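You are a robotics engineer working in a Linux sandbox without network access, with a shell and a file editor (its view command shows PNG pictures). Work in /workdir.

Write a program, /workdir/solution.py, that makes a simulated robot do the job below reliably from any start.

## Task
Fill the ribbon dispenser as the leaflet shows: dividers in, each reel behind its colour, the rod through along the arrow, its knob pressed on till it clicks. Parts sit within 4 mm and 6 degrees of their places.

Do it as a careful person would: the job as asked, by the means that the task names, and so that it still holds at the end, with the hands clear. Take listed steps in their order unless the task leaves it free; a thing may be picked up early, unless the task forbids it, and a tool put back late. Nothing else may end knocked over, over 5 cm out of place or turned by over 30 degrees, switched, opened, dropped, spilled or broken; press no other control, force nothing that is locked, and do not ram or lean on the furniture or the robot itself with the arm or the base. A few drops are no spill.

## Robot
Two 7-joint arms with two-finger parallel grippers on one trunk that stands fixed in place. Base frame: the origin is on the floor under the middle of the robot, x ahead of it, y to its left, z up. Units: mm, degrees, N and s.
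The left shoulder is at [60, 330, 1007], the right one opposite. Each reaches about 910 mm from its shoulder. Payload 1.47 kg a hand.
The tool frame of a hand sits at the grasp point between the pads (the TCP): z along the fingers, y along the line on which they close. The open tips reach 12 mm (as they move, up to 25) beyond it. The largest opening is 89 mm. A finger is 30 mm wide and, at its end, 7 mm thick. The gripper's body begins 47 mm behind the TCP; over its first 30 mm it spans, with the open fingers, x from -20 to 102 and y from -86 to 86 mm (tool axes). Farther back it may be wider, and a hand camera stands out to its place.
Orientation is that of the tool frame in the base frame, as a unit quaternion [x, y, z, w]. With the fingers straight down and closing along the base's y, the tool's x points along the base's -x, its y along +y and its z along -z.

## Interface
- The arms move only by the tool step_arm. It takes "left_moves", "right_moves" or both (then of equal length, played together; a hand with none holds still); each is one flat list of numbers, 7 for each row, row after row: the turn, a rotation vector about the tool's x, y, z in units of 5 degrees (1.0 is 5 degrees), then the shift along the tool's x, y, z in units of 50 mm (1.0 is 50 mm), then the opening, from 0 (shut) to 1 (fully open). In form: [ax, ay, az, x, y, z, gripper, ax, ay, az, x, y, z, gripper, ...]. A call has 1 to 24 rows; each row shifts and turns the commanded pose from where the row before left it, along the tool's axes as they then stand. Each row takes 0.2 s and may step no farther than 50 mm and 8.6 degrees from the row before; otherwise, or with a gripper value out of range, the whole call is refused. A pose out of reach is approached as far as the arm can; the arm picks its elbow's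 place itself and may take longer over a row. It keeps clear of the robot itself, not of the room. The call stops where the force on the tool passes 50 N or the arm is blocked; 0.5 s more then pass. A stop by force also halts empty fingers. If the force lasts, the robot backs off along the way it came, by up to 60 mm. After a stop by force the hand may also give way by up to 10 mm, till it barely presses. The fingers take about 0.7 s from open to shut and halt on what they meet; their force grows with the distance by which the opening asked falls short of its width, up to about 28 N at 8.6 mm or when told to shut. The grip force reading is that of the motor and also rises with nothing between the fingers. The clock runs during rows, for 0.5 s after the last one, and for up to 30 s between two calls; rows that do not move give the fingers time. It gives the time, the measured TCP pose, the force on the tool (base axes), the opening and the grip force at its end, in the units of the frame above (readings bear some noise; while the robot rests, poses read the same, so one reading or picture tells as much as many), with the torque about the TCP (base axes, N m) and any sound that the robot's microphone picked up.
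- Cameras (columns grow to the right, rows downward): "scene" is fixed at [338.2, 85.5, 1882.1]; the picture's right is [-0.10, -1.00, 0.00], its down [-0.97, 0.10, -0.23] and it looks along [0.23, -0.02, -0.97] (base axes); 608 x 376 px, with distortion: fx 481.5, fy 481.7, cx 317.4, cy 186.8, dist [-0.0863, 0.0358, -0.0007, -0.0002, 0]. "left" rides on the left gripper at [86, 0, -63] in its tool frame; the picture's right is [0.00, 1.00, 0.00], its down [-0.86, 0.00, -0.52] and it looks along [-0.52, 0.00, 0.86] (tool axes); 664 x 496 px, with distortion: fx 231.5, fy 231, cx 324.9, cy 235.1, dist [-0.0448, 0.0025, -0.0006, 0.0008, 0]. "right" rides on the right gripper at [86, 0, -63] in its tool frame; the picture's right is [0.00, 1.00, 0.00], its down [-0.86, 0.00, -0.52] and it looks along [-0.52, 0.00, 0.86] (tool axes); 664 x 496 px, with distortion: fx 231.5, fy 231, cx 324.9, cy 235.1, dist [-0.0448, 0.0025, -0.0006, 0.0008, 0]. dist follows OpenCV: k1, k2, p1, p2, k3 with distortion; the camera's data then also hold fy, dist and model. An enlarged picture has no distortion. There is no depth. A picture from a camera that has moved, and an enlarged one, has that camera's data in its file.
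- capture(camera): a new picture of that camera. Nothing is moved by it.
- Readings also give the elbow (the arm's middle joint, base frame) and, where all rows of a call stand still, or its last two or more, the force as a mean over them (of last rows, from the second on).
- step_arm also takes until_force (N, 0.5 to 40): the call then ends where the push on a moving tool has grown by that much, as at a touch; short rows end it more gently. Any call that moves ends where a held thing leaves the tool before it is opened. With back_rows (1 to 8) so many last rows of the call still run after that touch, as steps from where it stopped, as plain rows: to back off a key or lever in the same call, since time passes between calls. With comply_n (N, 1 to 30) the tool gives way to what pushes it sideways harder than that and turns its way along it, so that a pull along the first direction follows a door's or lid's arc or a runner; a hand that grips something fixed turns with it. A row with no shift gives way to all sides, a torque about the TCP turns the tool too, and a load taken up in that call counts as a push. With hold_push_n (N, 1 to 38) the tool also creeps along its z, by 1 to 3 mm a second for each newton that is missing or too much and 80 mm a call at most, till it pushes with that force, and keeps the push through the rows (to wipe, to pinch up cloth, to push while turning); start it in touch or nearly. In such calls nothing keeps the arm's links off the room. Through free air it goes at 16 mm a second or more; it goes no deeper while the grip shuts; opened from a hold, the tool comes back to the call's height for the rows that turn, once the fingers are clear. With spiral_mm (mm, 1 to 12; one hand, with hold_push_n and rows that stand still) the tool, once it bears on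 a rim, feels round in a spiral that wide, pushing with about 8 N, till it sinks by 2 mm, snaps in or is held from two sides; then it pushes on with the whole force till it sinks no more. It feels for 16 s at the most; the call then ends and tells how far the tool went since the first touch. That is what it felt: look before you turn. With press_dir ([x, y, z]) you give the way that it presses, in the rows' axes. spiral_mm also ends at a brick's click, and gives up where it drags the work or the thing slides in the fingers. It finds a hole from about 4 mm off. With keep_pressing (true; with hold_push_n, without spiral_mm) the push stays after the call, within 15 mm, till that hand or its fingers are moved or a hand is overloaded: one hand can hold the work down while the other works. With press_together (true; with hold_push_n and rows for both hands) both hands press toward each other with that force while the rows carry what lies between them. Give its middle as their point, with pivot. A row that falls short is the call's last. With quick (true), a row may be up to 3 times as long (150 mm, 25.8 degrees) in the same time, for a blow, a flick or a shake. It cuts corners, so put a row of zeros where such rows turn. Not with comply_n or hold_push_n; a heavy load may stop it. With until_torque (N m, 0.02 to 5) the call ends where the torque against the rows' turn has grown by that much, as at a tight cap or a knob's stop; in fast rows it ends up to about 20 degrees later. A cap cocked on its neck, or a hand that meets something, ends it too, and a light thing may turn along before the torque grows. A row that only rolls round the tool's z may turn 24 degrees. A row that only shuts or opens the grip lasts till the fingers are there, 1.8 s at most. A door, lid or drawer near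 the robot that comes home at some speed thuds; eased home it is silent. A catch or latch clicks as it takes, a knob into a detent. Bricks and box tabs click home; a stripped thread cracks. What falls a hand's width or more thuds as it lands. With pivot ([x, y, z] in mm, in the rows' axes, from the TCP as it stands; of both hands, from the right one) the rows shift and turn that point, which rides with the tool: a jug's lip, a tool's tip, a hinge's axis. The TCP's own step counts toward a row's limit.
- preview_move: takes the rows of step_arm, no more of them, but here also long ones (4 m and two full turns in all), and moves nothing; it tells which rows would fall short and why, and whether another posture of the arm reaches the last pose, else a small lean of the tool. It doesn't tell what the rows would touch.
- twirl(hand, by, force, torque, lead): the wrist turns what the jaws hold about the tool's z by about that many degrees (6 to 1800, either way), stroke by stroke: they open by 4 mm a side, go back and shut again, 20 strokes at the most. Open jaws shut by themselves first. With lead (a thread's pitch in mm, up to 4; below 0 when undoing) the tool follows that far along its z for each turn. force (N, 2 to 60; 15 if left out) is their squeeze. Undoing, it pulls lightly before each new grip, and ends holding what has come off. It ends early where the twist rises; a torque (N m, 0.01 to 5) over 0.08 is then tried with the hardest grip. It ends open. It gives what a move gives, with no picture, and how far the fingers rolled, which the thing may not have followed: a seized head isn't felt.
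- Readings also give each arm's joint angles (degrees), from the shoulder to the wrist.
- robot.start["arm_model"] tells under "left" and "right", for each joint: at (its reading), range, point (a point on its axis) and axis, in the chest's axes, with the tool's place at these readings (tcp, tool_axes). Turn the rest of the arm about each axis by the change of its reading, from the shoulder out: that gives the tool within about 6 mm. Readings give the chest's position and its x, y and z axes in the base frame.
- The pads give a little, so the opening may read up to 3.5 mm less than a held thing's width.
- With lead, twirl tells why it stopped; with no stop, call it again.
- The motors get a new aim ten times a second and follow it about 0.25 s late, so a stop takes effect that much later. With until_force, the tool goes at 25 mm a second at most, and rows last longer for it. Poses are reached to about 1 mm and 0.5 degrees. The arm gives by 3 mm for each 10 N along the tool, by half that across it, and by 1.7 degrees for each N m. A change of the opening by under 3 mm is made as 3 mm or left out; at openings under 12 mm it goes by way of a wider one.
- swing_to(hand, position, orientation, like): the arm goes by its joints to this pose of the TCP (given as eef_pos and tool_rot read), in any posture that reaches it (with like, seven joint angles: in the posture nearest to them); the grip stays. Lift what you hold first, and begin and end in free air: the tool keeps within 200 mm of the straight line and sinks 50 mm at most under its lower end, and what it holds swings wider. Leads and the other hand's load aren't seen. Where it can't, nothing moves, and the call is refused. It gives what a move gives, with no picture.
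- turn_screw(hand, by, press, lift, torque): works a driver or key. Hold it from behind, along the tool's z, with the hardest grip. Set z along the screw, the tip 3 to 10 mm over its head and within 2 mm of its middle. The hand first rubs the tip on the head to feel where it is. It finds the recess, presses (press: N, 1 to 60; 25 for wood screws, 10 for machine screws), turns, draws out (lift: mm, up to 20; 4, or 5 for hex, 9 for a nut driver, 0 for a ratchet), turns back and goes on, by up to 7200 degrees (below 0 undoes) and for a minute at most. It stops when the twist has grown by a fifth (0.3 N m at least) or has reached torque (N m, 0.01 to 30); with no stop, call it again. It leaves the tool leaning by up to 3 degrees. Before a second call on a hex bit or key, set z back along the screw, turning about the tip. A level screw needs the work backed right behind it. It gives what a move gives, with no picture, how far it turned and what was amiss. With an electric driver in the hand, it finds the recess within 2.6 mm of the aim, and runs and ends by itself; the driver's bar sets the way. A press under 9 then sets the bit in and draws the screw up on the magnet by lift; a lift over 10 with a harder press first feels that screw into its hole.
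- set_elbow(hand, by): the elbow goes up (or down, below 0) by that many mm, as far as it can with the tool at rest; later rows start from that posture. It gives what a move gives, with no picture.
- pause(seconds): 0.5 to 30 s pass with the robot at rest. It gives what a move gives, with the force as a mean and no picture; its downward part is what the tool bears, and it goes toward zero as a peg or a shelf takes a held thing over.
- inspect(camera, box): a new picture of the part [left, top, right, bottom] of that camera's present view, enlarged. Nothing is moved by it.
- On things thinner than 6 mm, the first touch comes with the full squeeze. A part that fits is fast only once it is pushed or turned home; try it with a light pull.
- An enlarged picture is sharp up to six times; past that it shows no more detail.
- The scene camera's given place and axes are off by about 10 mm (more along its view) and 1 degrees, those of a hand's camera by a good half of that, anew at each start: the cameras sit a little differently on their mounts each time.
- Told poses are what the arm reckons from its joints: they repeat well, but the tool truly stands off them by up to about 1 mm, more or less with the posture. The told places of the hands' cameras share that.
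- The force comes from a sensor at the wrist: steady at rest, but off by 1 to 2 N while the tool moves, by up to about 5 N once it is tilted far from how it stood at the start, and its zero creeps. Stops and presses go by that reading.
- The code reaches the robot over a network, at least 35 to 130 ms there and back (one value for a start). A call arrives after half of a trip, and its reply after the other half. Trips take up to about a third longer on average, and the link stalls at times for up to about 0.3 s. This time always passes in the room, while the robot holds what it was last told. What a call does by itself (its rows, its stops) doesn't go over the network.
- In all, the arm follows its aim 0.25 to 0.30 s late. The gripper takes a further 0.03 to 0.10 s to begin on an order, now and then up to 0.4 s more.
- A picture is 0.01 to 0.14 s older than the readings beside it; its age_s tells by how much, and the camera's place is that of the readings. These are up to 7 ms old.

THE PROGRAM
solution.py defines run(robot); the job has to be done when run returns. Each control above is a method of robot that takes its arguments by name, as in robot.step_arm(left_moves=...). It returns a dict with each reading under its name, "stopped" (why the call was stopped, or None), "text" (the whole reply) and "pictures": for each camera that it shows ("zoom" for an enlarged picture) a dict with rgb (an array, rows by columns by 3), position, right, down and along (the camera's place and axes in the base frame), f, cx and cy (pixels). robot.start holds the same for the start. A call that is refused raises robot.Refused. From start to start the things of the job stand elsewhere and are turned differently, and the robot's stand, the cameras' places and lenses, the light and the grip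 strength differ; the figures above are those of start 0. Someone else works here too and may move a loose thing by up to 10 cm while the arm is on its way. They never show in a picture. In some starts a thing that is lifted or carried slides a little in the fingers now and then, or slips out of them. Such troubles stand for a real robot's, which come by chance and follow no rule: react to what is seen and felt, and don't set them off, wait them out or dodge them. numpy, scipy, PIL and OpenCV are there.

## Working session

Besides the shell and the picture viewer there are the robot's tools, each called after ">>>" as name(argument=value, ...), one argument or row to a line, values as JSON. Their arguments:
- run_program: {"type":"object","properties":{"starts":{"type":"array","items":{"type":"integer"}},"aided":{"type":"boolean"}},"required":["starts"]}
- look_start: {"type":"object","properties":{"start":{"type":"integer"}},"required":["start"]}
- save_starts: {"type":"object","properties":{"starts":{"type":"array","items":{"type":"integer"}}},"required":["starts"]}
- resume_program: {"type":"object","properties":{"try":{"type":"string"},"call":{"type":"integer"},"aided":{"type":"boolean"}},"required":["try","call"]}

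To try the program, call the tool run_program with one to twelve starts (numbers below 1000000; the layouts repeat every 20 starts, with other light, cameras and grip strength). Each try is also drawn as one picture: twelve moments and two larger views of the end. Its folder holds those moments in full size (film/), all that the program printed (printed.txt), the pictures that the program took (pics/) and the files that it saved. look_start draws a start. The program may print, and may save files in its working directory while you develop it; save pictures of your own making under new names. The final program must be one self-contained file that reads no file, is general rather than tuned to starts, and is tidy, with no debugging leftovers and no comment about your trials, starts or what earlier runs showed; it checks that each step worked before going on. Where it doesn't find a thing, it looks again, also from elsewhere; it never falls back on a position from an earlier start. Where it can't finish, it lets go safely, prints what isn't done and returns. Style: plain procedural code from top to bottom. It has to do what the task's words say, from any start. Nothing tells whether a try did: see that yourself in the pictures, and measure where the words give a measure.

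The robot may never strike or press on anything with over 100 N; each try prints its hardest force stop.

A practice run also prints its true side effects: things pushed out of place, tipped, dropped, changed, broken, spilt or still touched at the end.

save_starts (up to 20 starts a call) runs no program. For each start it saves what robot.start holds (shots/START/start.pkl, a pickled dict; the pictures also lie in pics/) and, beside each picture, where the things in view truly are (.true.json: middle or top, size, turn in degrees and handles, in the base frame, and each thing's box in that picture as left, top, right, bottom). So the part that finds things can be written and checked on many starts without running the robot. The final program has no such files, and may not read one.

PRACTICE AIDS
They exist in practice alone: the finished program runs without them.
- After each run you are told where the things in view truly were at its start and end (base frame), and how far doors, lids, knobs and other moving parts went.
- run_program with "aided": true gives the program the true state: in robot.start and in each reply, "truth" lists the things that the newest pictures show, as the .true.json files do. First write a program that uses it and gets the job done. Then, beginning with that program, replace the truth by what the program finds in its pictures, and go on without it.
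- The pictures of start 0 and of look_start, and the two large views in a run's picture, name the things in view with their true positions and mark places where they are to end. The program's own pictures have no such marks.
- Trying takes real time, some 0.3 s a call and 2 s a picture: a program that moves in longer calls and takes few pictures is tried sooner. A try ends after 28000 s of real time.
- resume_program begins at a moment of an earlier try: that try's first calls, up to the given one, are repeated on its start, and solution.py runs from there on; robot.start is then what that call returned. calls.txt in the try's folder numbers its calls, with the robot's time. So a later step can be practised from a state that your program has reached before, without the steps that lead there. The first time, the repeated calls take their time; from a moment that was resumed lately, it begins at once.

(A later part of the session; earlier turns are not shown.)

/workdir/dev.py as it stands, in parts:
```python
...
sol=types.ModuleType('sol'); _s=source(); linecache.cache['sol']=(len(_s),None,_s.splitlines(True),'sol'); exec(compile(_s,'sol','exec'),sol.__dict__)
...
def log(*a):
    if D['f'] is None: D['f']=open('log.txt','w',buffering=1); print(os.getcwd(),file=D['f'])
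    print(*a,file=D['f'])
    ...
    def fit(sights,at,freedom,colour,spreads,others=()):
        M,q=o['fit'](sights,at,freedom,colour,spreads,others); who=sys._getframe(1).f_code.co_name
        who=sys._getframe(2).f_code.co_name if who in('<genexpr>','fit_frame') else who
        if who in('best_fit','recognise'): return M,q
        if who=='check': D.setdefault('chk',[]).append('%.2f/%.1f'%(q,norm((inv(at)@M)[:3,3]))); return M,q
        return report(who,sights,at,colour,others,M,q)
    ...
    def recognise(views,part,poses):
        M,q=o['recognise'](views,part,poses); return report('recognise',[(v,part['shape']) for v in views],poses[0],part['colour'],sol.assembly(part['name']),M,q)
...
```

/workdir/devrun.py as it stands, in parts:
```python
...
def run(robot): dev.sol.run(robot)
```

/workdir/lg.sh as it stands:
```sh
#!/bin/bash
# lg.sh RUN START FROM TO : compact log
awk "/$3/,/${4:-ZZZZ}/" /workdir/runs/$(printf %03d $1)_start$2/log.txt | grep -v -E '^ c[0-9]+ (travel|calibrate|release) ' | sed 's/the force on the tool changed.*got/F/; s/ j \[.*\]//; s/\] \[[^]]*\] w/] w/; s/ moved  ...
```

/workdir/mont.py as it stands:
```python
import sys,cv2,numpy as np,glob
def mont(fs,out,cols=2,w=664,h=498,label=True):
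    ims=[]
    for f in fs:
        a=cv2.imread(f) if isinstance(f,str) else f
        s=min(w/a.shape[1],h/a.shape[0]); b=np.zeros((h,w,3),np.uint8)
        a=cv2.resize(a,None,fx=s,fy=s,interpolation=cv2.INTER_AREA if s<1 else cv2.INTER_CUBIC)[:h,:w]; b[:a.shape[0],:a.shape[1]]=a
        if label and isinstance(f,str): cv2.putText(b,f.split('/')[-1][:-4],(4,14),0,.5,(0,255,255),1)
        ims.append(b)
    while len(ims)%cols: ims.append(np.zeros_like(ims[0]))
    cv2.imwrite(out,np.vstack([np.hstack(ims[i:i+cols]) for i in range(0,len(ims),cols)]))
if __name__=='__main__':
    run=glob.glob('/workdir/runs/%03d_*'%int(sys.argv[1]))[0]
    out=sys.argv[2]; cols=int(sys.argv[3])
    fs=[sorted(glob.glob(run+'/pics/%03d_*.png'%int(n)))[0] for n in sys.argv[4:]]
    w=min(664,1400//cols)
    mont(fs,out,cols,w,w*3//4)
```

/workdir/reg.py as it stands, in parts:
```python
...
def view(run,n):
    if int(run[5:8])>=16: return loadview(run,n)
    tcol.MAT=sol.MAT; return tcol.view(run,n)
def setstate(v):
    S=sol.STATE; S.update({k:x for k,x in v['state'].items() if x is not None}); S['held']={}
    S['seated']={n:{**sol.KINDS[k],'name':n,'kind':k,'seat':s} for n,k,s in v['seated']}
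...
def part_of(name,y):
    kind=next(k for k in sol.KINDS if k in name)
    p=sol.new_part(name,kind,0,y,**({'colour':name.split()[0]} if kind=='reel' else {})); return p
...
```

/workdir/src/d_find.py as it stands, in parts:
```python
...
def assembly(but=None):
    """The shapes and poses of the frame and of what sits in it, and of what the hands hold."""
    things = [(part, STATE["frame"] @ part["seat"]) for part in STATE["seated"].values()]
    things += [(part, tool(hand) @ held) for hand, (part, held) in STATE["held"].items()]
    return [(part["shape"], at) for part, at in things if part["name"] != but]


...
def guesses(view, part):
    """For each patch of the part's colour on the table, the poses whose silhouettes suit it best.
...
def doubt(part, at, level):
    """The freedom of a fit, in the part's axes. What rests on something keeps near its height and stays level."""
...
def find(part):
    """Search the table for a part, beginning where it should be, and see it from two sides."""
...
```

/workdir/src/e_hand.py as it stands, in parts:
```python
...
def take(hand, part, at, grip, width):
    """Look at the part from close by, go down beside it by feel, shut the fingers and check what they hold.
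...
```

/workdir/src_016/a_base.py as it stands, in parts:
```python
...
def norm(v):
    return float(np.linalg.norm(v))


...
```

>>> run_program(
  starts=[6,9,11,13,16,17,18,19],
  aided=true,
)

```text
start 6: the program ran to its end; ended at 869 s after 528 calls; force stops 0; side effects: none; picture: runs/017_start6/film.png
truly, at the start (base frame, mm): dispenser frame middle [566.0, -27.0, 768.0], turned 117.0 degrees; ribbon divider middle [637.0, 376.0, 768.0], turned -90.0 degrees; ribbon divider middle [637.0, 328.0, 768.0], turned -90.0 degrees; ribbon divider middle [637.0, 280.0, 768.0], turned -90.0 degrees; ribbon divider middle [637.0, 232.0, 768.0], turned -90.0 degrees; ribbon divider middle [637.0, 184.0, 768.0], turned -90.0 degrees; blue satin reel middle [620.0, -310.0, 771.0], turned -180.0 degrees; yellow satin reel middle [510.0, -385.0, 771.0], turned -180.0 degrees; red satin reel middle [510.0, -235.0, 771.0], turned -180.0 degrees; green satin reel middle [620.0, -235.0, 771.0], turned -180.0 degrees; purple satin reel middle [620.0, -385.0, 771.0], turned -180.0 degrees; orange satin reel middle [510.0, -310.0, 771.0], turned -180.0 degrees; ribbon rod middle [544.0, 280.0, 763.0], turned 0.0 degrees; rod end knob middle [485.0, 240.0, 762.0], turned -82.0 degrees; pink parts tray middle [585.0, 280.0, 752.0], turned -90.0 degrees; white reel tray middle [580.0, -310.0, 746.0], turned -90.0 degrees
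truly, at the end (base frame, mm): dispenser frame middle [594.0, -9.0, 768.0], turned -90.0 degrees; ribbon divider middle [593.0, 67.0, 773.0], turned -90.0 degrees; ribbon divider middle [593.0, -47.0, 773.0], turned -90.0 degrees; ribbon divider middle [594.0, -85.0, 773.0], turned -90.0 degrees; ribbon divider middle [594.0, 29.0, 773.0], turned -90.0 degrees; ribbon divider middle [594.0, -9.0, 773.0], turned -89.0 degrees; blue satin reel middle [593.0, 86.0, 776.0], turned -179.0 degrees; yellow satin reel middle [594.0, 48.0, 776.0], turned 0.0 degrees; red satin reel middle [593.0, 10.0, 776.0], turned 0.0 degrees; green satin reel middle [594.0, -28.0, 776.0], turned -180.0 degrees; purple satin reel middle [594.0, -66.0, 776.0], turned 0.0 degrees; orange satin reel middle [594.0, -104.0, 776.0], turned 0.0 degrees; ribbon rod middle [593.0, -7.0, 775.0], turned 0.0 degrees; rod end knob middle [594.0, -140.0, 775.0], turned 1.0 degrees; white reel tray middle [580.0, -310.0, 746.0], turned -90.0 degrees; pink parts tray middle [585.0, 280.0, 752.0], turned -90.0 degrees
The dispenser is filled.

start 9: the program ran to its end; ended at 948 s after 610 calls; force stops 0; side effects: none; picture: runs/017_start9/film.png
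truly, at the start (base frame, mm): dispenser frame middle [488.0, -119.0, 768.0], turned -76.0 degrees; ribbon divider middle [539.0, 276.0, 768.0], turned -91.0 degrees; ribbon divider middle [538.0, 228.0, 768.0], turned -91.0 degrees; ribbon divider middle [537.0, 180.0, 768.0], turned -91.0 degrees; ribbon divider middle [536.0, 132.0, 768.0], turned -91.0 degrees; ribbon divider middle [535.0, 84.0, 768.0], turned -91.0 degrees; blue satin reel middle [508.0, -399.0, 771.0], turned -178.0 degrees; yellow satin reel middle [400.0, -477.0, 771.0], turned -178.0 degrees; red satin reel middle [396.0, -327.0, 771.0], turned -178.0 degrees; green satin reel middle [506.0, -324.0, 771.0], turned -178.0 degrees; purple satin reel middle [510.0, -474.0, 771.0], turned -178.0 degrees; orange satin reel middle [398.0, -402.0, 771.0], turned -178.0 degrees; ribbon rod middle [444.0, 181.0, 763.0], turned -1.0 degrees; rod end knob middle [384.0, 143.0, 762.0], turned -83.0 degrees; pink parts tray middle [485.0, 181.0, 752.0], turned -91.0 degrees; white reel tray middle [468.0, -400.0, 746.0], turned -88.0 degrees
truly, at the end (base frame, mm): dispenser frame middle [498.0, -98.0, 768.0], turned -90.0 degrees; ribbon divider middle [498.0, -60.0, 773.0], turned -90.0 degrees; ribbon divider middle [498.0, -21.0, 773.0], turned -90.0 degrees; ribbon divider middle [498.0, -135.0, 773.0], turned -90.0 degrees; ribbon divider middle [498.0, -97.0, 773.0], turned -90.0 degrees; ribbon divider middle [499.0, -173.0, 773.0], turned -90.0 degrees; blue satin reel middle [500.0, -3.0, 776.0], turned -180.0 degrees; yellow satin reel middle [497.0, -41.0, 776.0], turned 180.0 degrees; red satin reel middle [498.0, -78.0, 776.0], turned -180.0 degrees; green satin reel middle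 [499.0, -116.0, 776.0], turned -180.0 degrees; purple satin reel middle [498.0, -155.0, 776.0], turned 0.0 degrees; orange satin reel middle [498.0, -193.0, 776.0], turned 0.0 degrees; ribbon rod middle [498.0, -95.0, 775.0], turned 0.0 degrees; rod end knob middle [498.0, -227.0, 775.0], turned 180.0 degrees; white reel tray middle [467.0, -400.0, 746.0], turned -88.0 degrees; pink parts tray middle [485.0, 179.0, 752.0], turned -91.0 degrees
Trouble: the fingers did not shut on the divider 4.
The dispenser is filled.

start 11: the program ran to its end; ended at 1036 s after 620 calls; force stops 0; side effects: none; picture: runs/017_start11/film.png
truly, at the start (base frame, mm): dispenser frame middle [509.0, -53.0, 768.0], turned 50.0 degrees; ribbon divider middle [637.0, 326.0, 768.0], turned -90.0 degrees; ribbon divider middle [637.0, 278.0, 768.0], turned -90.0 degrees; ribbon divider middle [637.0, 230.0, 768.0], turned -90.0 degrees; ribbon divider middle [637.0, 182.0, 768.0], turned -90.0 degrees; ribbon divider middle [637.0, 134.0, 768.0], turned -90.0 degrees; blue satin reel middle [634.0, -337.0, 771.0], turned 180.0 degrees; yellow satin reel middle [524.0, -412.0, 771.0], turned 180.0 degrees; red satin reel middle [525.0, -262.0, 771.0], turned 180.0 degrees; green satin reel middle [635.0, -262.0, 771.0], turned 180.0 degrees; purple satin reel middle [634.0, -412.0, 771.0], turned 180.0 degrees; orange satin reel middle [524.0, -337.0, 771.0], turned 180.0 degrees; ribbon rod middle [544.0, 230.0, 763.0], turned 0.0 degrees; rod end knob middle [485.0, 190.0, 762.0], turned -82.0 degrees; pink parts tray middle [585.0, 230.0, 752.0], turned -90.0 degrees; white reel tray middle [594.0, -337.0, 746.0], turned -90.0 degrees
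truly, at the end (base frame, mm): dispenser frame middle [593.0, -44.0, 768.0], turned -90.0 degrees; ribbon divider middle [593.0, -44.0, 773.0], turned -90.0 degrees; ribbon divider middle [592.0, -6.0, 773.0], turned -90.0 degrees; ribbon divider middle [593.0, -82.0, 773.0], turned -90.0 degrees; ribbon divider middle [593.0, 32.0, 773.0], turned -90.0 degrees; ribbon divider middle [593.0, -120.0, 773.0], turned -90.0 degrees; blue satin reel middle [593.0, 52.0, 776.0], turned 180.0 degrees; yellow satin reel middle [594.0, 13.0, 776.0], turned 180.0 degrees; red satin reel middle [592.0, -25.0, 776.0], turned 180.0 degrees; green satin reel middle [592.0, -63.0, 776.0], turned -180.0 degrees; purple satin reel middle [592.0, -102.0, 776.0], turned 180.0 degrees; orange satin reel middle [593.0, -140.0, 776.0], turned 180.0 degrees; ribbon rod middle [592.0, -41.0, 775.0], turned 0.0 degrees; rod end knob middle [592.0, -174.0, 775.0], turned 0.0 degrees; white reel tray middle [595.0, -337.0, 746.0], turned -90.0 degrees; pink parts tray middle [585.0, 230.0, 752.0], turned -90.0 degrees
Trouble: the divider 2 slipped out.
Trouble: the fingers did not shut on the divider 3.
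The dispenser is filled.

start 13: the program ran to its end; ended at 914 s after 554 calls; force stops 0; side effects: none; picture: runs/017_start13/film.png
truly, at the start (base frame, mm): dispenser frame middle [513.0, -79.0, 768.0], turned -40.0 degrees; ribbon divider middle [637.0, 326.0, 768.0], turned -90.0 degrees; ribbon divider middle [637.0, 278.0, 768.0], turned -90.0 degrees; ribbon divider middle [637.0, 230.0, 768.0], turned -90.0 degrees; ribbon divider middle [637.0, 182.0, 768.0], turned -90.0 degrees; ribbon divider middle [637.0, 134.0, 768.0], turned -90.0 degrees; blue satin reel middle [616.0, -354.0, 771.0], turned 176.0 degrees; yellow satin reel middle [501.0, -421.0, 771.0], turned 176.0 degrees; red satin reel middle [511.0, -272.0, 771.0], turned 176.0 degrees; green satin reel middle [621.0, -279.0, 771.0], turned 176.0 degrees; purple satin reel middle [611.0, -429.0, 771.0], turned 176.0 degrees; orange satin reel middle [506.0, -347.0, 771.0], turned 176.0 degrees; ribbon rod middle [544.0, 230.0, 763.0], turned 0.0 degrees; rod end knob middle [485.0, 190.0, 762.0], turned -82.0 degrees; white reel tray middle [576.0, -351.0, 746.0], turned -94.0 degrees; pink parts tray middle [585.0, 230.0, 752.0], turned -90.0 degrees
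truly, at the end (base frame, mm): dispenser frame middle [594.0, -52.0, 768.0], turned -90.0 degrees; ribbon divider middle [594.0, -51.0, 773.0], turned -90.0 degrees; ribbon divider middle [593.0, -13.0, 773.0], turned -90.0 degrees; ribbon divider middle [594.0, -127.0, 773.0], turned -90.0 degrees; ribbon divider middle [594.0, 25.0, 773.0], turned -89.0 degrees; ribbon divider middle [594.0, -89.0, 773.0], turned -89.0 degrees; blue satin reel middle [594.0, 44.0, 776.0], turned 0.0 degrees; yellow satin reel middle [594.0, 6.0, 776.0], turned 0.0 degrees; red satin reel middle [594.0, -33.0, 776.0], turned 0.0 degrees; green satin reel middle [595.0, -70.0, 776.0], turned 0.0 degrees; purple satin reel middle [595.0, -108.0, 776.0], turned 0.0 degrees; orange satin reel middle [594.0, -147.0, 776.0], turned 0.0 degrees; ribbon rod middle [593.0, -49.0, 775.0], turned 0.0 degrees; rod end knob middle [594.0, -182.0, 775.0], turned 179.0 degrees; white reel tray middle [576.0, -351.0, 746.0], turned -94.0 degrees; pink parts tray middle [585.0, 230.0, 752.0], turned -90.0 degrees
Trouble: the divider 2 is not where it was.
The dispenser is filled.

start 16: the program ran to its end; ended at 621 s after 385 calls; force stops 0; side effects: none; picture: runs/017_start16/film.png
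truly, at the start (base frame, mm): dispenser frame middle [691.0, -50.0, 768.0], turned 150.0 degrees; ribbon divider middle [737.0, 326.0, 768.0], turned -90.0 degrees; ribbon divider middle [737.0, 278.0, 768.0], turned -90.0 degrees; ribbon divider middle [737.0, 230.0, 768.0], turned -90.0 degrees; ribbon divider middle [737.0, 182.0, 768.0], turned -90.0 degrees; ribbon divider middle [737.0, 134.0, 768.0], turned -90.0 degrees; blue satin reel middle [706.0, -353.0, 771.0], turned -180.0 degrees; yellow satin reel middle [597.0, -429.0, 771.0], turned -180.0 degrees; red satin reel middle [596.0, -279.0, 771.0], turned -180.0 degrees; green satin reel middle [706.0, -278.0, 771.0], turned -180.0 degrees; purple satin reel middle [707.0, -428.0, 771.0], turned -180.0 degrees; orange satin reel middle [596.0, -354.0, 771.0], turned -180.0 degrees; ribbon rod middle [644.0, 230.0, 763.0], turned 0.0 degrees; rod end knob middle [585.0, 190.0, 762.0], turned -82.0 degrees; white reel tray middle [666.0, -353.0, 746.0], turned -90.0 degrees
truly, at the end (base frame, mm): dispenser frame middle [589.0, -75.0, 768.0], turned -90.0 degrees; ribbon divider middle [743.0, 346.0, 768.0], turned -92.0 degrees; ribbon divider middle [708.0, -5.0, 763.0], turned -91.0 degrees; ribbon divider middle [590.0, -152.0, 773.0], turned -90.0 degrees; ribbon divider middle [595.0, -109.0, 761.0], turned 1.0 degrees; blue satin reel middle [706.0, -353.0, 771.0], turned -180.0 degrees; yellow satin reel middle [597.0, -429.0, 771.0], turned -180.0 degrees; red satin reel middle [596.0, -279.0, 771.0], turned -180.0 degrees; green satin reel middle [706.0, -278.0, 771.0], turned -180.0 degrees; purple satin reel middle [707.0, -428.0, 771.0], turned -180.0 degrees; orange satin reel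 middle [596.0, -354.0, 771.0], turned -180.0 degrees; ribbon rod middle [648.0, 251.0, 763.0], turned -2.0 degrees; rod end knob middle [587.0, 214.0, 762.0], turned -87.0 degrees; white reel tray middle [666.0, -353.0, 746.0], turned -90.0 degrees; pink parts tray middle [688.0, 250.0, 752.0], turned -92.0 degrees
Trouble: the divider 2 slipped out.
Trouble: the divider 2 slipped out.
Trouble: the divider 2 does not go into its slot.
Trouble: the fingers did not shut on the divider 2.
Trouble: the fingers did not shut on the divider 2.
Trouble: the fingers met something beside the divider 2.
Trouble: the fingers met something beside the divider 2.
Trouble: the fingers met something beside the divider 2.
Stopped: the divider 2 does not go into its place. Not done: divider 2, divider 3, divider 4, divider 5, blue reel, yellow reel, red reel, green reel, purple reel, orange reel, rod, knob.

start 17: the program ran to its end; ended at 1083 s after 632 calls; force stops 0; side effects: none; picture: runs/017_start17/film.png
truly, at the start (base frame, mm): dispenser frame middle [640.0, -93.0, 768.0], turned 14.0 degrees; ribbon divider middle [687.0, 276.0, 768.0], turned -90.0 degrees; ribbon divider middle [687.0, 228.0, 768.0], turned -90.0 degrees; ribbon divider middle [687.0, 180.0, 768.0], turned -90.0 degrees; ribbon divider middle [687.0, 132.0, 768.0], turned -90.0 degrees; ribbon divider middle [687.0, 84.0, 768.0], turned -90.0 degrees; blue satin reel middle [679.0, -396.0, 771.0], turned 177.0 degrees; yellow satin reel middle [565.0, -466.0, 771.0], turned 177.0 degrees; red satin reel middle [573.0, -316.0, 771.0], turned 177.0 degrees; green satin reel middle [683.0, -321.0, 771.0], turned 177.0 degrees; purple satin reel middle [675.0, -471.0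, 771.0], turned 177.0 degrees; orange satin reel middle [569.0, -391.0, 771.0], turned 177.0 degrees; ribbon rod middle [594.0, 180.0, 763.0], turned 0.0 degrees; rod end knob middle [535.0, 140.0, 762.0], turned -82.0 degrees; white reel tray middle [639.0, -394.0, 746.0], turned -93.0 degrees; pink parts tray middle [635.0, 180.0, 752.0], turned -90.0 degrees
truly, at the end (base frame, mm): dispenser frame middle [539.0, -95.0, 768.0], turned -90.0 degrees; ribbon divider middle [539.0, -95.0, 773.0], turned -90.0 degrees; ribbon divider middle [539.0, -57.0, 773.0], turned -90.0 degrees; ribbon divider middle [540.0, -133.0, 773.0], turned -90.0 degrees; ribbon divider middle [539.0, -19.0, 773.0], turned -90.0 degrees; ribbon divider middle [539.0, -171.0, 773.0], turned -90.0 degrees; blue satin reel middle [540.0, 0.0, 776.0], turned 1.0 degrees; yellow satin reel middle [538.0, -39.0, 776.0], turned 0.0 degrees; red satin reel middle [539.0, -76.0, 776.0], turned 0.0 degrees; green satin reel middle [540.0, -114.0, 776.0], turned 0.0 degrees; purple satin reel middle [540.0, -153.0, 776.0], turned 0.0 degrees; orange satin reel middle [540.0, -190.0, 776.0], turned 0.0 degrees; ribbon rod middle [539.0, -92.0, 775.0], turned 0.0 degrees; rod end knob middle [539.0, -225.0, 775.0], turned 3.0 degrees; white reel tray middle [640.0, -394.0, 746.0], turned -93.0 degrees; pink parts tray middle [635.0, 181.0, 752.0], turned -90.0 degrees
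Trouble: the fingers did not shut on the frame.
The dispenser is filled.

start 18: the program ran to its end; ended at 954 s after 563 calls; force stops 0; side effects: none; picture: runs/017_start18/film.png
truly, at the start (base frame, mm): dispenser frame middle [464.0, 58.0, 768.0], turned 29.0 degrees; ribbon divider middle [537.0, 476.0, 768.0], turned -90.0 degrees; ribbon divider middle [537.0, 428.0, 768.0], turned -90.0 degrees; ribbon divider middle [537.0, 380.0, 768.0], turned -90.0 degrees; ribbon divider middle [537.0, 332.0, 768.0], turned -90.0 degrees; ribbon divider middle [537.0, 284.0, 768.0], turned -90.0 degrees; blue satin reel middle [523.0, -198.0, 771.0], turned -179.0 degrees; yellow satin reel middle [414.0, -275.0, 771.0], turned -179.0 degrees; red satin reel middle [412.0, -125.0, 771.0], turned -179.0 degrees; green satin reel middle [522.0, -123.0, 771.0], turned -179.0 degrees; purple satin reel middle [524.0, -273.0, 771.0], turned -179.0 degrees; orange satin reel middle [413.0, -200.0, 771.0], turned -179.0 degrees; ribbon rod middle [444.0, 380.0, 763.0], turned 0.0 degrees; rod end knob middle [385.0, 340.0, 762.0], turned -82.0 degrees; pink parts tray middle [485.0, 380.0, 752.0], turned -90.0 degrees; white reel tray middle [483.0, -199.0, 746.0], turned -89.0 degrees
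truly, at the end (base frame, mm): dispenser frame middle [495.0, 102.0, 768.0], turned -89.0 degrees; ribbon divider middle [494.0, 177.0, 773.0], turned -89.0 degrees; ribbon divider middle [496.0, 64.0, 773.0], turned -89.0 degrees; ribbon divider middle [496.0, 26.0, 773.0], turned -89.0 degrees; ribbon divider middle [495.0, 140.0, 773.0], turned -90.0 degrees; ribbon divider middle [495.0, 102.0, 773.0], turned -89.0 degrees; blue satin reel middle [495.0, 196.0, 776.0], turned -180.0 degrees; yellow satin reel middle [496.0, 158.0, 776.0], turned -180.0 degrees; red satin reel middle [495.0, 119.0, 776.0], turned 1.0 degrees; green satin reel middle [496.0, 83.0, 776.0], turned -179.0 degrees; purple satin reel middle [497.0, 44.0, 776.0], turned -180.0 degrees; orange satin reel middle [497.0, 6.0, 776.0], turned 1.0 degrees; ribbon rod middle [494.0, 105.0, 775.0], turned 1.0 degrees; rod end knob middle [496.0, -28.0, 775.0], turned 1.0 degrees; pink parts tray middle [485.0, 379.0, 752.0], turned -90.0 degrees; yellow t-shirt middle [650.0, -479.0, 780.0], its own corners (two of the hem, then the upper outer ends) [[637.0, -510.0, 751.0], [647.0, -452.0, 747.0], [621.0, -394.0, 746.0], [704.0, -530.0, 746.0]], the middle of its top edge [654.0, -437.0, 791.0], 17% lying open
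Trouble: the knob did not get to its place.
The dispenser is filled.

start 19: the program ran to its end; ended at 874 s after 525 calls; force stops 0; side effects: none; picture: runs/017_start19/film.png
truly, at the start (base frame, mm): dispenser frame middle [518.0, 16.0, 768.0], turned 34.0 degrees; ribbon divider middle [587.0, 426.0, 768.0], turned -90.0 degrees; ribbon divider middle [587.0, 378.0, 768.0], turned -90.0 degrees; ribbon divider middle [587.0, 330.0, 768.0], turned -90.0 degrees; ribbon divider middle [587.0, 282.0, 768.0], turned -90.0 degrees; ribbon divider middle [587.0, 234.0, 768.0], turned -90.0 degrees; blue satin reel middle [570.0, -260.0, 771.0], turned -180.0 degrees; yellow satin reel middle [460.0, -335.0, 771.0], turned -180.0 degrees; red satin reel middle [460.0, -185.0, 771.0], turned 180.0 degrees; green satin reel middle [570.0, -185.0, 771.0], turned 180.0 degrees; purple satin reel middle [570.0, -335.0, 771.0], turned -180.0 degrees; orange satin reel middle [460.0, -260.0, 771.0], turned 180.0 degrees; ribbon rod middle [494.0, 330.0, 763.0], turned 0.0 degrees; rod end knob middle [435.0, 290.0, 762.0], turned -82.0 degrees; white reel tray middle [530.0, -260.0, 746.0], turned -90.0 degrees; pink parts tray middle [535.0, 330.0, 752.0], turned -90.0 degrees
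truly, at the end (base frame, mm): dispenser frame middle [543.0, 44.0, 768.0], turned -90.0 degrees; ribbon divider middle [544.0, 82.0, 773.0], turned -90.0 degrees; ribbon divider middle [544.0, 44.0, 773.0], turned -90.0 degrees; ribbon divider middle [544.0, 6.0, 773.0], turned -90.0 degrees; ribbon divider middle [544.0, 120.0, 773.0], turned -90.0 degrees; ribbon divider middle [544.0, -32.0, 773.0], turned -90.0 degrees; blue satin reel middle [545.0, 140.0, 776.0], turned -180.0 degrees; yellow satin reel middle [543.0, 101.0, 776.0], turned -180.0 degrees; red satin reel middle [544.0, 62.0, 776.0], turned 180.0 degrees; green satin reel middle [544.0, 25.0, 776.0], turned -180.0 degrees; purple satin reel middle [544.0, -14.0, 776.0], turned 180.0 degrees; orange satin reel middle [544.0, -51.0, 776.0], turned -180.0 degrees; ribbon rod middle [543.0, 47.0, 775.0], turned 0.0 degrees; rod end knob middle [543.0, -86.0, 775.0], turned 0.0 degrees; pink parts tray middle [535.0, 330.0, 752.0], turned -90.0 degrees; white reel tray middle [530.0, -260.0, 746.0], turned -90.0 degrees
The dispenser is filled.
```

```bash
cd /workdir; head -1 runs/017_start16/log.txt; cat > lg2.sh <<'E'
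#!/bin/bash
# terse log: lg2.sh RUN START FROM TO
W=400 /workdir/lg.sh "$@" | grep -v -E 'witness FRAME|insert_divider FRAME|^ c[0-9]+ find|^>> let_go|^>> find|^>> free_spot' | sed -E 's/ err \[[^]]*\]//; s/; the commanded.*//; s/ pics / /; s/ yaw / y/; s/ tilt / t/; s/ribbon //; s/DIVIDER/DIV/; s/\.0\b//g' | awk '/locate_frame/ && !/q0.[0-7]/{next} {print}' | cut -c1-${W:-130}
E
chmod +x lg2.sh; ./lg2.sh 17 16 'insert_divider divider 2' | head -100
```

```text
/workdir/runs/017_start16
>> insert_divider divider 2
 fit25 recognise DIV [138] q0.73 [735.7 279 771.3|0.1 -0 90.2] vs [-1.3 1. 0.3] y-90 t0
 fit26 recognise DIV [138, 140] q0.58 [737.3 279.2 770.1|0.3 0.2 89.6] vs [ 0.2 1.2 -0.9] y-90 t0
 fit27 recognise DIV [144] q0.78 [737.2 133.9 768|0.1 1.1 90.1] vs [ 0.2 -0.2 -3. ] y-90 t0
 fit28 recognise DIV [144, 146] q0.71 [736.2 134.3 770.7|0.1 1.1 90.3] vs [-0.8 0.2 -0.3] y-90 t0
<< find [736.2 134.3 770.7|0.1 1.1 90.3]
>> take left divider 2
 fit29 take DIV [149] q0.71 [737.5 134.6 771.8|-0.1 -0.8 -89.9] vs [0.5 0.5 0.8] y-90 t0
 c150 take l: [731.8 135.7 828.1] h-0 w 28.2 F [0.2, 0.1, 0] 
 c151 take l: [731.6 135. 788.6] h-0 w 28.2 F [0.2, 0.2, 0] 
 c152 take l: [731.6 135. 788.6] h-0 w 3.8 F [0.2, 0.3, 0] 
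 c153 carry l: [731.6 135.9 853.6] h-0 w 3.8 F [0.1, -0.1, -0.1] 
 ! call 154 stopped in row 21 (left hand): the held thing left the tool
 c154 carry l: [ 585.4 -105.5 854. ] h-0 w 0 F [0.4, 0.2, -0.1] STOP
PRINT Trouble: the divider 2 slipped out.
>> check left
 TRUE 161 divider [598, -120, 762] 0 91 was [ 588. -145. 773.]
<< check 1 0.99/1.2 0.12/1.7
>> insert_divider divider 2
 fit31 recognise DIV [167] q0.81 [599.6 -123.2 763|-91.5 48 176.9] vs [ 1.7 -0.2 1.1] y0 t91
 fit32 recognise DIV [167, 169] q0.54 [599.2 -123.1 756.2|-92 57.6 176.3] vs [ 1.3 -0.1 -5.7] y0 t91
 fit33 recognise DIV [173] q0.91 [735.3 181.2 770.1|-0 -0.1 89.8] vs [-1.7 -0.8 -0.9] y-90 t0
 fit34 recognise DIV [173, 175] q0.90 [735.5 181.8 769.4|0.1 0 89.9] vs [-1.5 -0.2 -1.6] y-90 t0
<< find [735.5 181.8 769.4|0.1 0 89.9]
>> take left divider 2
 fit35 take DIV [180] q0.91 [736.9 183 771.2|-0.2 -0.1 -89.8] vs [-0.1 1. 0.2] y-90 t0
 c181 take l: [730.8 182.9 827.8] h0 w 27.5 F [0, 0, -0.3] 
 c182 take l: [731.2 182.5 787.3] h0 w 27.5 F [-0.1, -0.1, 0.2] 
 c183 take l: [731.3 182.7 787.3] h0 w 3.8 F [-0.1, -0.1, 0.2] 
 ! call 184 stopped in row 6 (left hand): the held thing left the tool
 c184 carry l: [731.3 182.7 854. ] h0 w 0 F [0, 0.1, -0.4] STOP
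PRINT Trouble: the divider 2 slipped out.
>> check left
 TRUE 191 divider [732, 181, 768] -90 0 was [737. 182. 768.]
<< check 1 0.96/1.3 0.12/1.8
>> insert_divider divider 2
 fit37 recognise DIV [195] q0.76 [736.2 278.6 771.2|0.1 0 90.2] vs [-0.8 0.6 0.2] y-90 t0
 fit38 recognise DIV [195, 197] q0.65 [736.6 279 769.8|-0.3 -0.1 90] vs [-0.3 1.1 -1.2] y-90 t0
<< find [736.6 279 769.8|-0.3 -0.1 90]
>> take left divider 2
 fit39 take DIV [200] q0.88 [737.5 278.6 771.9|0.2 -0.2 -90.3] vs [0.5 0.6 0.9] y-90 t0
 c201 take l: [730.7 278.2 828.8] h-0 w 28.5 F [0.2, 0.1, 0] 
 c202 take l: [731.9 279.1 788.7] h-0 w 28.5 F [0.1, 0.1, -0.2] 
 c203 take l: [731.9 279.1 788.7] h-0 w 3.8 F [0, 0.1, -0.1] 
 c204 carry l: [731.8 278.8 853.9] h-0 w 3.8 F [0.1, 0.1, -0.6] 
 c206 carry l: [ 584.8 -105.6 853.4] h-0 w 3.8 F [0.3, 0.1, -0.3] 
 c209 insert_divider l: [ 585.7 -105.2 819.5] h-0 w 3.8 F [0, 0.1, -0.3] 
 TRUE 210 divider [590, -106, 799] -90 0 was [ 590. -144. 800.]
 fit44 regard DIV [213] q0.99 [590.9 -105.5 801.2|-0 -0.1 -90] vs [ 0.9 0.5 -0.8] y-90 t0
 c214 insert_divider l: [ 585. -106.4 814.6] h-0 w 3.8 F [0.1, -0.2, 0.3] 
 ! call 215 stopped in row 3 (left hand): F []
 c215 insert_divider l: [ 585.1 -106.1 814.2] h-0 w 3.8 F [0.4, -0.2, 1.2] STOP
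 c216 insert_divider l: [ 583.8 -107.2 814.1] h-0 w 3.8 F [0.3, 0.3, 1.5] 
 ! call 217 stopped in row 3 (left hand): F []
 c217 insert_divider l: [ 584.4 -107.5 814.1] h-0 w 3.8 F [0.1, 0.1, 1.4] STOP
 c218 insert_divider l: [ 583.2 -105.4 813.8] h-0 w 3.8 F [0, -0.6, -0.2] 
 ! call 219 stopped in row 3 (left hand): F []
 c219 insert_divider l: [ 584.7 -106. 813.9] h-0 w 3.8 F [0, 0.1, 0.4] STOP
 c220 insert_divider l: [ 583.3 -105.8 821.9] h-0 w 3.8 F [0, 0.1, -0.4] 
 fit49 regard DIV [224] q0.99 [588.3 -106.2 803.5|-0.4 0.1 -90.4] vs [ 0.3 -0.2 -0.5] y-91 t0
 c225 insert_divider l: [ 584.1 -106.3 814.2] h-0 w 3.8 F [0.1, 0.3, 0.1] 
 ! call 226 stopped in row 3 (left hand): F []
 c226 insert_divider l: [ 585. -106.6 814. ] h-0 w 3.8 F [0, 0, 0.5] STOP
 c227 insert_divider l: [ 584.2 -107.3 814.2] h-0 w 3.8 F [-0.1, 0.4, 0.5] 
 ! call 228 stopped in row 3 (left hand): F []
 c228 insert_divider l: [ 583.7 -107.4 814.2] h-0 w 3.8 F [-0.4, -0.3, 0.8] STOP
 c229 insert_divider l: [ 584.4 -104.6 814.5] h-0 w 3.8 F [-0.2, -0.1, 0.4] 
 ! call 230 stopped in row 3 (left hand): F []
 c230 insert_divider l: [ 584.2 -105.3 813.8] h-0 w 3.8 F [0.3, 0.1, 0.6] STOP
PRINT Trouble: the divider 2 does not go into its slot.
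<< free_spot [708 -4 766.6|0 0 -90.3]
>> put_down left
 c235 carry l: [701.7 -2.8 854.1] h-0 w 3.8 F [0.2, 0.2, -0.3] 
 c236 put_down l: [702.3 -3.4 804.5] h-0 w 3.8 F [0.1, 0.1, -0.2] 
 ! call 237 stopped in row 9 (left hand): F []
 c237 put_down l: [702.9 -4.1 784. ] h-0 w 3.8 F [0.5, 0.1, 0.3] STOP
>> check left
 TRUE 246 divider [708, -5, 763] -91 0 was [737. 134. 768.]
<< check 1 0.96/1.4 0.06/1.9
>> insert_divider divider 2
 fit51 recognise DIV [252] q0.70 [601.5 -116 775.4|124.5 78.4 31] vs [ 5.6 4. 14.7] y0 t90
 fit52 recognise DIV [252, 254] q0.82 [594.3 -120.7 761.3|97.9 69.4 6] vs [-1.6 -0.7 0.4] y0 t90
<< find [594.3 -120.7 761.3|97.9 69.4 6]
<< free_spot [596 460 742.6|91.4 90 0]
>> take left divider 2
 fit53 take DIV [259] q0.70 [592.3 -120.5 764.9|96.2 65.9 4.9] vs [-3.7 -0.5 4.1] y0 t90
 c260 take l: [ 586.5 -120.2 829. ] h179 w 58.9 F [0.3, 0.1, -0.4] 
 c261 take l: [ 587. -118.7 789.2] h179 w 58.9 F [0.7, -0.2, -0.1] 
 c262 take l: [ 586.5 -119.1 789.2] h179 w 3.8 F [0, -0.3, -0.4] 
PRINT Trouble: the fingers did not shut on the divider 2.
>> check left
 TRUE 270 dispenser frame [591, -43, 768] -91 0 was [589. -69. 768.]
 TRUE 270 divider [589, -118, 773] -91 0 was [ 598. -120. 762.]
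 TRUE 270 divider [597, -90, 761] -1 90 was [ 598. -120. 762.]
 fit54 locate_frame FRAME [270] q0.56 [592.1 -48.5 775.6|-0.4 -0 -90.9] vs [ 1. -5.5 -0.4] y-91 t0
<< check 1 0.67/0.8 0.13/3.5
>> insert_divider divider 2
 fit56 recognise DIV [278] q0.85 [597.1 -95.1 772|94.8 66.4 2.6] vs [ 0.2 -2.1 11.1] y-1 t90
 fit57 recognise DIV [278, 280] q0.78 [595.8 -93.1 760.3|93.5 72.6 2.3] vs [-1.1 -0.1 -0.6] y-1 t90
<< find [595.8 -93.1 760.3|93.5 72.6 2.3]
```

```bash
cd /workdir; python - <<'E'
from mont import mont
d='runs/017_start16/ov/'
mont([d+f for f in('f030_161.jpg','f031_167.jpg','f032_169.jpg','f052_252.jpg','f052_254.jpg','f053_259.jpg')],'my/a.jpg',3,560,420)
E
```

```text
(no output)
```

View /workdir/my/a.jpg

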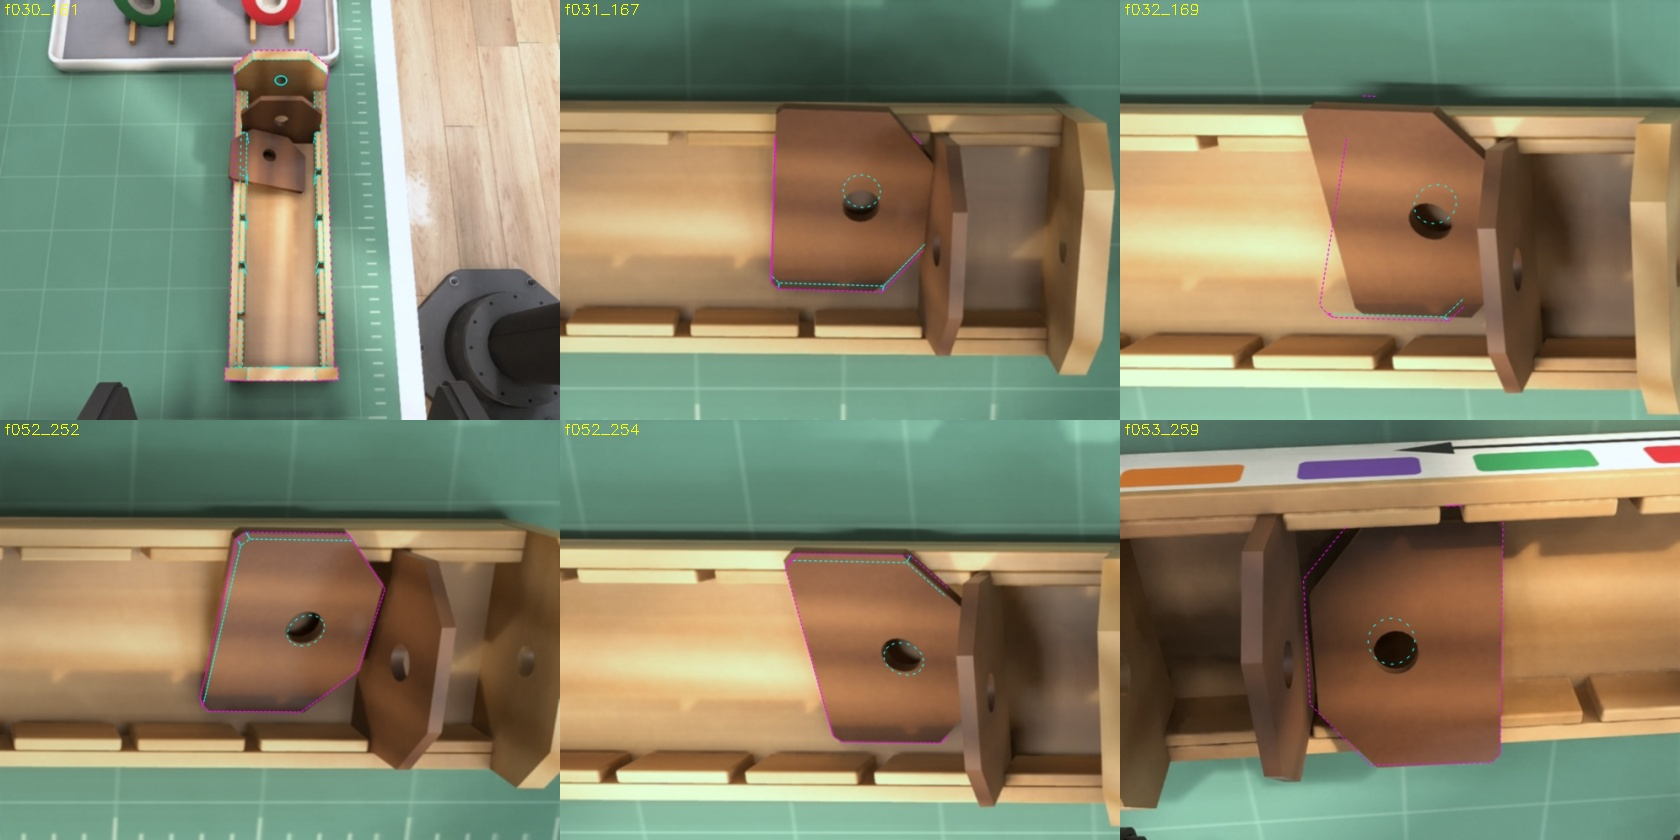

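```bash
cd /workdir; for s in 9 11 13 18; do echo "== $s"; ./lg2.sh 17 $s survey | grep -B9 -A3 'PRINT Trouble' | grep -v -E '^>> check|^<< check' ; done
```

```text
== 9
 fit52 recognise DIV [210] q0.44 [454.9 286.1 768|-0.1 0.1 -3.3] vs [-84.2 12.1 -3. ] y-91 t0
 fit53 recognise DIV [214] q0.79 [539.6 223.9 765.9|0.1 2.1 88.7] vs [ 1.6 -2.2 -5.1] y-91 t0
 fit54 recognise DIV [214, 216] q0.64 [539.7 223.6 764.9|0.4 2.2 88.6] vs [ 1.6 -2.5 -6.1] y-91 t0
<< find [539.7 223.6 764.9|0.4 2.2 88.6]
>> take left divider 4
 fit55 take DIV [219] q0.72 [536.7 225.8 766.9|-0.4 -1.7 -91.5] vs [-1.3 -0.3 -4.1] y-91 t0
 c220 take l: [531.5 227.9 823.7] h-1 w 27.8 F [0.2, -0.1, -0.3] 
 c221 take l: [530.9 226.4 784.3] h-2 w 27.8 F [0.1, 0.1, -0.1] 
 c222 take l: [531. 226.6 784.4] h-2 w 15.2 F [0.2, 0.6, 0.2] 
PRINT Trouble: the fingers did not shut on the divider 4.
>> insert_divider divider 4
== 11
 fit30 recognise DIV [135, 137] q0.75 [636.4 181.5 770.6|0.1 -0.6 89.8] vs [-0.6 0.5 -0.4] y-90 t0
<< find [636.4 181.5 770.6|0.1 -0.6 89.8]
>> take left divider 2
 fit31 take DIV [140] q0.61 [637.2 181.3 771.7|-0.1 0.4 -90] vs [0.2 0.3 0.7] y-90 t0
 c141 take l: [630.7 180.3 828.5] h-0 w 28.4 F [0, 0.3, 0.3] 
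 c142 take l: [631.4 181.1 787.9] h-0 w 28.4 F [0.2, 0.1, 0.3] 
 c143 take l: [631.3 181.1 787.9] h-0 w 4.1 F [0.3, 0, 0.3] 
 ! call 144 stopped in row 6 (left hand): the held thing left the tool
 c144 carry l: [630.7 180.9 851.8] h-0 w 0 F [0.2, 0, 0.3] STOP
PRINT Trouble: the divider 2 slipped out.
>> insert_divider divider 2
--
>> insert_divider divider 3
 fit42 recognise DIV [187] q0.96 [637.7 278.8 766.3|-0.3 -1.9 89.4] vs [ 0.8 1.9 -4.7] y-90 t0
 fit43 recognise DIV [187, 189] q0.63 [638.4 279.2 765.1|-1 -2 89.7] vs [ 1.4 2.3 -5.9] y-90 t0
<< find [638.4 279.2 765.1|-1 -2 89.7]
>> take left divider 3
 fit44 take DIV [192] q0.76 [634.4 277.5 766.9|1 1.3 -90.1] vs [-2.6 0.5 -4.1] y-90 t0
 c193 take l: [627.6 275.9 823.7] h-0 w 28.4 F [0.1, 0.3, 0.2] 
 c194 take l: [628.1 277.5 783.6] h-0 w 28.4 F [0.1, 0.4, 0.2] 
 c195 take l: [628.2 277.2 783.8] h-0 w 15.7 F [0.3, 0.2, 0.5] 
PRINT Trouble: the fingers did not shut on the divider 3.
>> insert_divider divider 3
== 13
 TRUE 150 divider [595, -107, 773] -90 0 was [ 595. -108. 801.]
>> insert_divider divider 2
 fit34 recognise DIV [156] q0.96 [595.6 -107.6 769.8|-0.1 -0.3 90.2] vs [ 0.6 -0.6 -6.2] y-90 t0
 fit35 recognise DIV [156, 158] q0.93 [594.7 -107.6 767.1|-0.2 -0.3 90.5] vs [-0.3 -0.6 -8.9] y-90 t0
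<< find [594.7 -107.6 767.1|-0.2 -0.3 90.5]
>> take left divider 2
 fit36 take DIV [163] q0.42 [591.8 -106.3 769.7|0.2 0.3 -89.7] vs [-3.2 0.7 -6.3] y-90 t0
PRINT Trouble: the divider 2 is not where it was.
>> insert_divider divider 3
== 18
 fit122 face_hole KNOB [487] q0.87 [385.1 339.3 761.2|0 0.7 89.7] vs [ 0.1 -0.7 -0.8] y-85 t89
<< face_hole [384.7 339.8 762.6|-0 -0 -90.4]
>> take right knob
 fit123 take KNOB [493] q0.95 [385.3 340.1 763.3|-0 0 -90.5] vs [0.3 0.1 1.3] y-85 t89
 c494 take r: [385.4 325.8 821. ] h90 w 34.8 F [-0.3, -0.5, -0.1] 
 c495 take r: [385.5 325.9 781.7] h90 w 34.8 F [-0.6, -0.4, 0] 
 c496 take r: [385.5 325.9 781.8] h89 w 22.1 F [-0.4, -0.5, 0.3] 
 c497 carry r: [385.4 326.1 839.9] h89 w 22.1 F [-0.4, -0.3, -0.2] 
 c499 carry r: [498.1 -86.3 836.7] h90 w 22.1 F [-0.5, -0.5, -0.3] STOP
PRINT Trouble: the knob did not get to its place.
<< free_spot [372 12 751|0 0 -89.8]
>> put_down right
 c500 carry r: [371.6 -2.6 839.6] h90 w 22.1 F [-0.4, -0.3, -0.2] 
```

```bash
cd /workdir; grep -B3 -A1 'TRUE 150' runs/017_start13/log.txt | cut -c1-150;  grep -A2 'TRUE 150' runs/017_start13/log.txt | tail -1; grep -E '^ c49[89]' runs/017_start18/log.txt | cut -c1-200; cat > t28.py <<'E'
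"""recognise + take fits for upright dividers, replayed on saved views"""
from reg import *
def one(run):
    out=[]; L=open(run+'/log.txt').read()
    for a,b,c in re.findall(r'recognise DIVIDER pics \[(\d+), (\d+)\].*\n<< find.*\n>> take.*\n.*take DIVIDER pics \[(\d+)\]',L):
        a,b,c=int(a),int(b),int(c)
        v0,v1,v2,v3=(view(run,n) for n in (a-1,a,b,c)); setstate(v0); part=part_of('divider x',0)
        T=[M for s,M,k in filter(None,map(tpose,v3['truth'])) if k=='divider']
        m=re.search(r'take DIVIDER pics \[%d\] q\S+ \[(.*?)\|'%c,L); p=np.array(m.group(1).split(),float)
        if not T: continue
        M=min(T,key=lambda M:norm(M[:3,3]-p))
        if norm(M[:3,3]-p)>10: continue
        part['near']=M[:2,3]; G=sol.guesses(v0,part)
        if not G: out.append((run[5:],a,0,0,0,99,99,99)); continue
        G=min(G,key=lambda g:norm((g[0]-M)[:2,3]))
        A,q1=sol.recognise([v1],part,G); B,q2=sol.recognise([v1,v2],part,[A]+G)
        if B[:3,0]@M[:3,0]<0: B=B@ABOUT
        part['views']=[v1,v2]
        if hasattr(sol,'review'): C,q3=sol.review(v3,part,B)
        else: C,q3=sol.fit([(v3,DIVIDER)],B,sol.doubt(part,B,4),'brown',COARSE,sol.assembly())
        out.append((run[5:],a,q1,q2,q3,(B-M)[2,3],(C-M)[2,3],norm((C-M)[:2,3])))
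    return out
if __name__=='__main__':
    R=[r for o in Pool(2).map(one,sorted(glob.glob('runs/01[67]_*'))) for r in o]
    A=np.array([r[2:] for r in R]); print(len(A)); print(np.percentile(A,[0,3,10,50,90,97,100],axis=0).T)
    for r in R:
        if r[3]<.62 or r[4]<.5 or abs(r[6])>2.5 or r[7]>2.5: print(*r[:2],np.round(r[2:],2))
E
time python t28.py
```

```text
 c146 travel r: [ 430.  -494.5  999.5] h0 err [ 0.   0.5 -0.5] [-0.12 -0.33  0.1 ] w 88.4 F [0.2, -0.1, -0.1] j [-25 -21  -1 135   5  57 -28] 
 c147 travel l: [ 590.  -106.3  904.1] h0 err [-0.01 -0.12 -0.7 ] [ 0.1  -0.01 -0.01] w 20.0 F [-0.2, -0.2, -0.3] j [ 42  38   0  78 -12  54  49] 
 c149 travel l: [595.   65.7 916.2] h-90 err [-0.05  0.08  0.69] [-0.05 -0.08  0.03] w 88.9 F [-0.6, -0.2, 0.3] j [  11   22    3  106   53   54 -109]
   TRUE 150 ribbon divider [595.0, -107.0, 773.0] -90.0 0 was [ 595. -108.  801.]
 fit33 locate_frame FRAME pics [150] q1.00 [594.6 -69.2 776.3|0.1 -0.1 -89.7] moved [0.76 -0.50 0.74|-0.02 0.01 -0.05] vs truth [-0.4 -0.2  0.3] yaw -
<< check 1 0.78/0.4 0.94/3.3
 c499 carry r: [498.1 -86.3 836.7] h90 err [ 0.87  0.73 -2.83] [ 0.35 -0.17  0.05] w 22.1 F [-0.5, -0.5, -0.3] j [ 21  13   4 126  22  36 -82] STOP
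0Traceback (most recent call last):
  File "/workdir/t28.py", line 25, in <module>
    A=np.array([r[2:] for r in R]); print(len(A)); print(np.percentile(A,[0,3,10,50,90,97,100],axis=0).T)
                                                         ~~~~~~~~~~~~~^^^^^^^^^^^^^^^^^^^^^^^^^^^^^^^^
    return _quantile_unchecked(
        a, q, axis, out, overwrite_input, method, keepdims, weights)
    return _ureduce(a,
                    func=_quantile_ureduce_func,
    ...<5 lines>...
                    overwrite_input=overwrite_input,
                    method=method)
    r = func(a, **kwargs)
    result = _quantile(arr,
                       quantiles=q,
    ...<2 lines>...
                       out=out,
                       weights=wgt)
    slices_having_nans = np.isnan(arr[-1, ...])
                                  ~~~^^^^^^^^^
IndexError: index -1 is out of bounds for axis 0 with size 0

real	0m0.699s
user	0m0.748s
sys	0m0.082s
```

```bash
cd /workdir; sed -i 's/\\n>> take.\*\\n.\*take DIVIDER/\\n>> take.*\\n(?:  .*\\n| c.*\\n)*.*take DIVIDER/; s/\\n<< find.\*\\n>> take/\\n<< find.*\\n(?: c.*\\n)*>> take/' t28.py; time python t28.py
```

```text
100
[[  0.     0.57   0.7    0.83   1.01   1.04   1.1 ]
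 [  0.     0.6    0.63   0.73   0.92   0.99   1.1 ]
 [  0.     0.22   0.36   0.74   0.91   0.95   1.  ]
 [-28.12 -19.63  -7.04  -1.2    0.03   0.64   5.75]
 [-28.75 -19.76  -6.35   0.13   0.83   1.3    5.75]
 [  0.09   0.19   0.33   1.11   3.62  27.2  305.64]]
016_start11 86 [ 0.94  0.62  0.76 -6.79 -5.79  3.93]
016_start11 235 [  0.75   0.71   0.14 -18.83 -19.63  14.01]
016_start11 293 [  0.83   0.74   0.91 -16.73 -16.1   29.04]
016_start11 356 [ 1.04  0.85  0.35 -1.42  0.05  2.09]
016_start11 376 [  0.76   0.6    0.67 -14.52 -15.11  36.71]
016_start11 396 [ 0.85  0.78  0.22 -6.41 -6.41  2.22]
016_start11 417 [  0.7    0.81   0.62 -24.99 -25.66  18.95]
016_start11 475 [  0.59   0.81   0.   -24.27 -24.23  27.14]
016_start11 597 [  0.54   0.67   0.22 -19.49 -18.77   9.79]
016_start13 77 [ 0.83  0.57  0.66 -7.82 -3.29  1.67]
016_start13 115 [ 0.8   0.6   0.72 -5.72 -3.2   1.39]
016_start13 277 [ 1.1   0.91  0.29 -6.17 -6.17  0.9 ]
016_start13 295 [ 0.98  1.    0.36 -7.01 -6.34  3.59]
016_start13 315 [ 0.78  0.92  0.38 -6.48 -4.21  2.34]
016_start13 333 [  0.41   0.94   0.3  -28.12 -28.75  17.72]
016_start13 351 [ 1.06  1.06  0.36 -6.39 -5.77  3.34]
016_start13 371 [ 1.01  0.99  0.32 -7.27 -7.2   1.07]
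016_start16 354 [ 1.02  0.8   0.36 -3.88 -2.72  1.69]
016_start16 392 [ 1.02  0.83  0.36 -4.21 -3.22  1.76]
016_start16 446 [ 1.02  0.82  0.34 -3.66 -2.72  1.45]
016_start16 516 [ 1.02  0.82  0.37 -4.11 -2.8   1.51]
016_start16 586 [ 1.02  0.79  0.39 -3.62 -2.77  1.53]
016_start17 89 [ 0.94  0.63  0.81 -6.08 -3.74  4.43]
016_start17 256 [ 0.98  0.93  0.38 -6.18 -6.24  1.46]
016_start17 276 [ 0.92  0.9   0.38 -6.85 -6.75  0.34]
016_start17 296 [ 0.72  0.92  0.42 -5.96 -5.84  0.79]
016_start6 109 [ 0.92  0.66  0.65 -6.64 -4.89  3.45]
017_start11 187 [ 0.96  0.63  0.75 -5.91 -4.05  2.65]
017_start13 122 [ 0.78  0.59  0.7  -6.32 -2.17  1.01]
017_start13 156 [ 0.97  0.93  0.43 -8.88 -6.25  3.23]
017_start13 213 [ 0.67  0.63  0.78 -0.04  2.8   1.86]
017_start17 141 [ 0.81  0.6   0.66 -6.54 -6.27  0.7 ]
017_start18 116 [ 0.76  0.62  0.6  -1.21  0.18  0.99]
017_start9 214 [ 0.79  0.65  0.72 -6.1  -4.07  1.26]
017_start9 296 [  0.     0.     0.     5.75   5.75 305.64]
real	3m30.686s
user	6m48.253s
sys	0m0.563s
```

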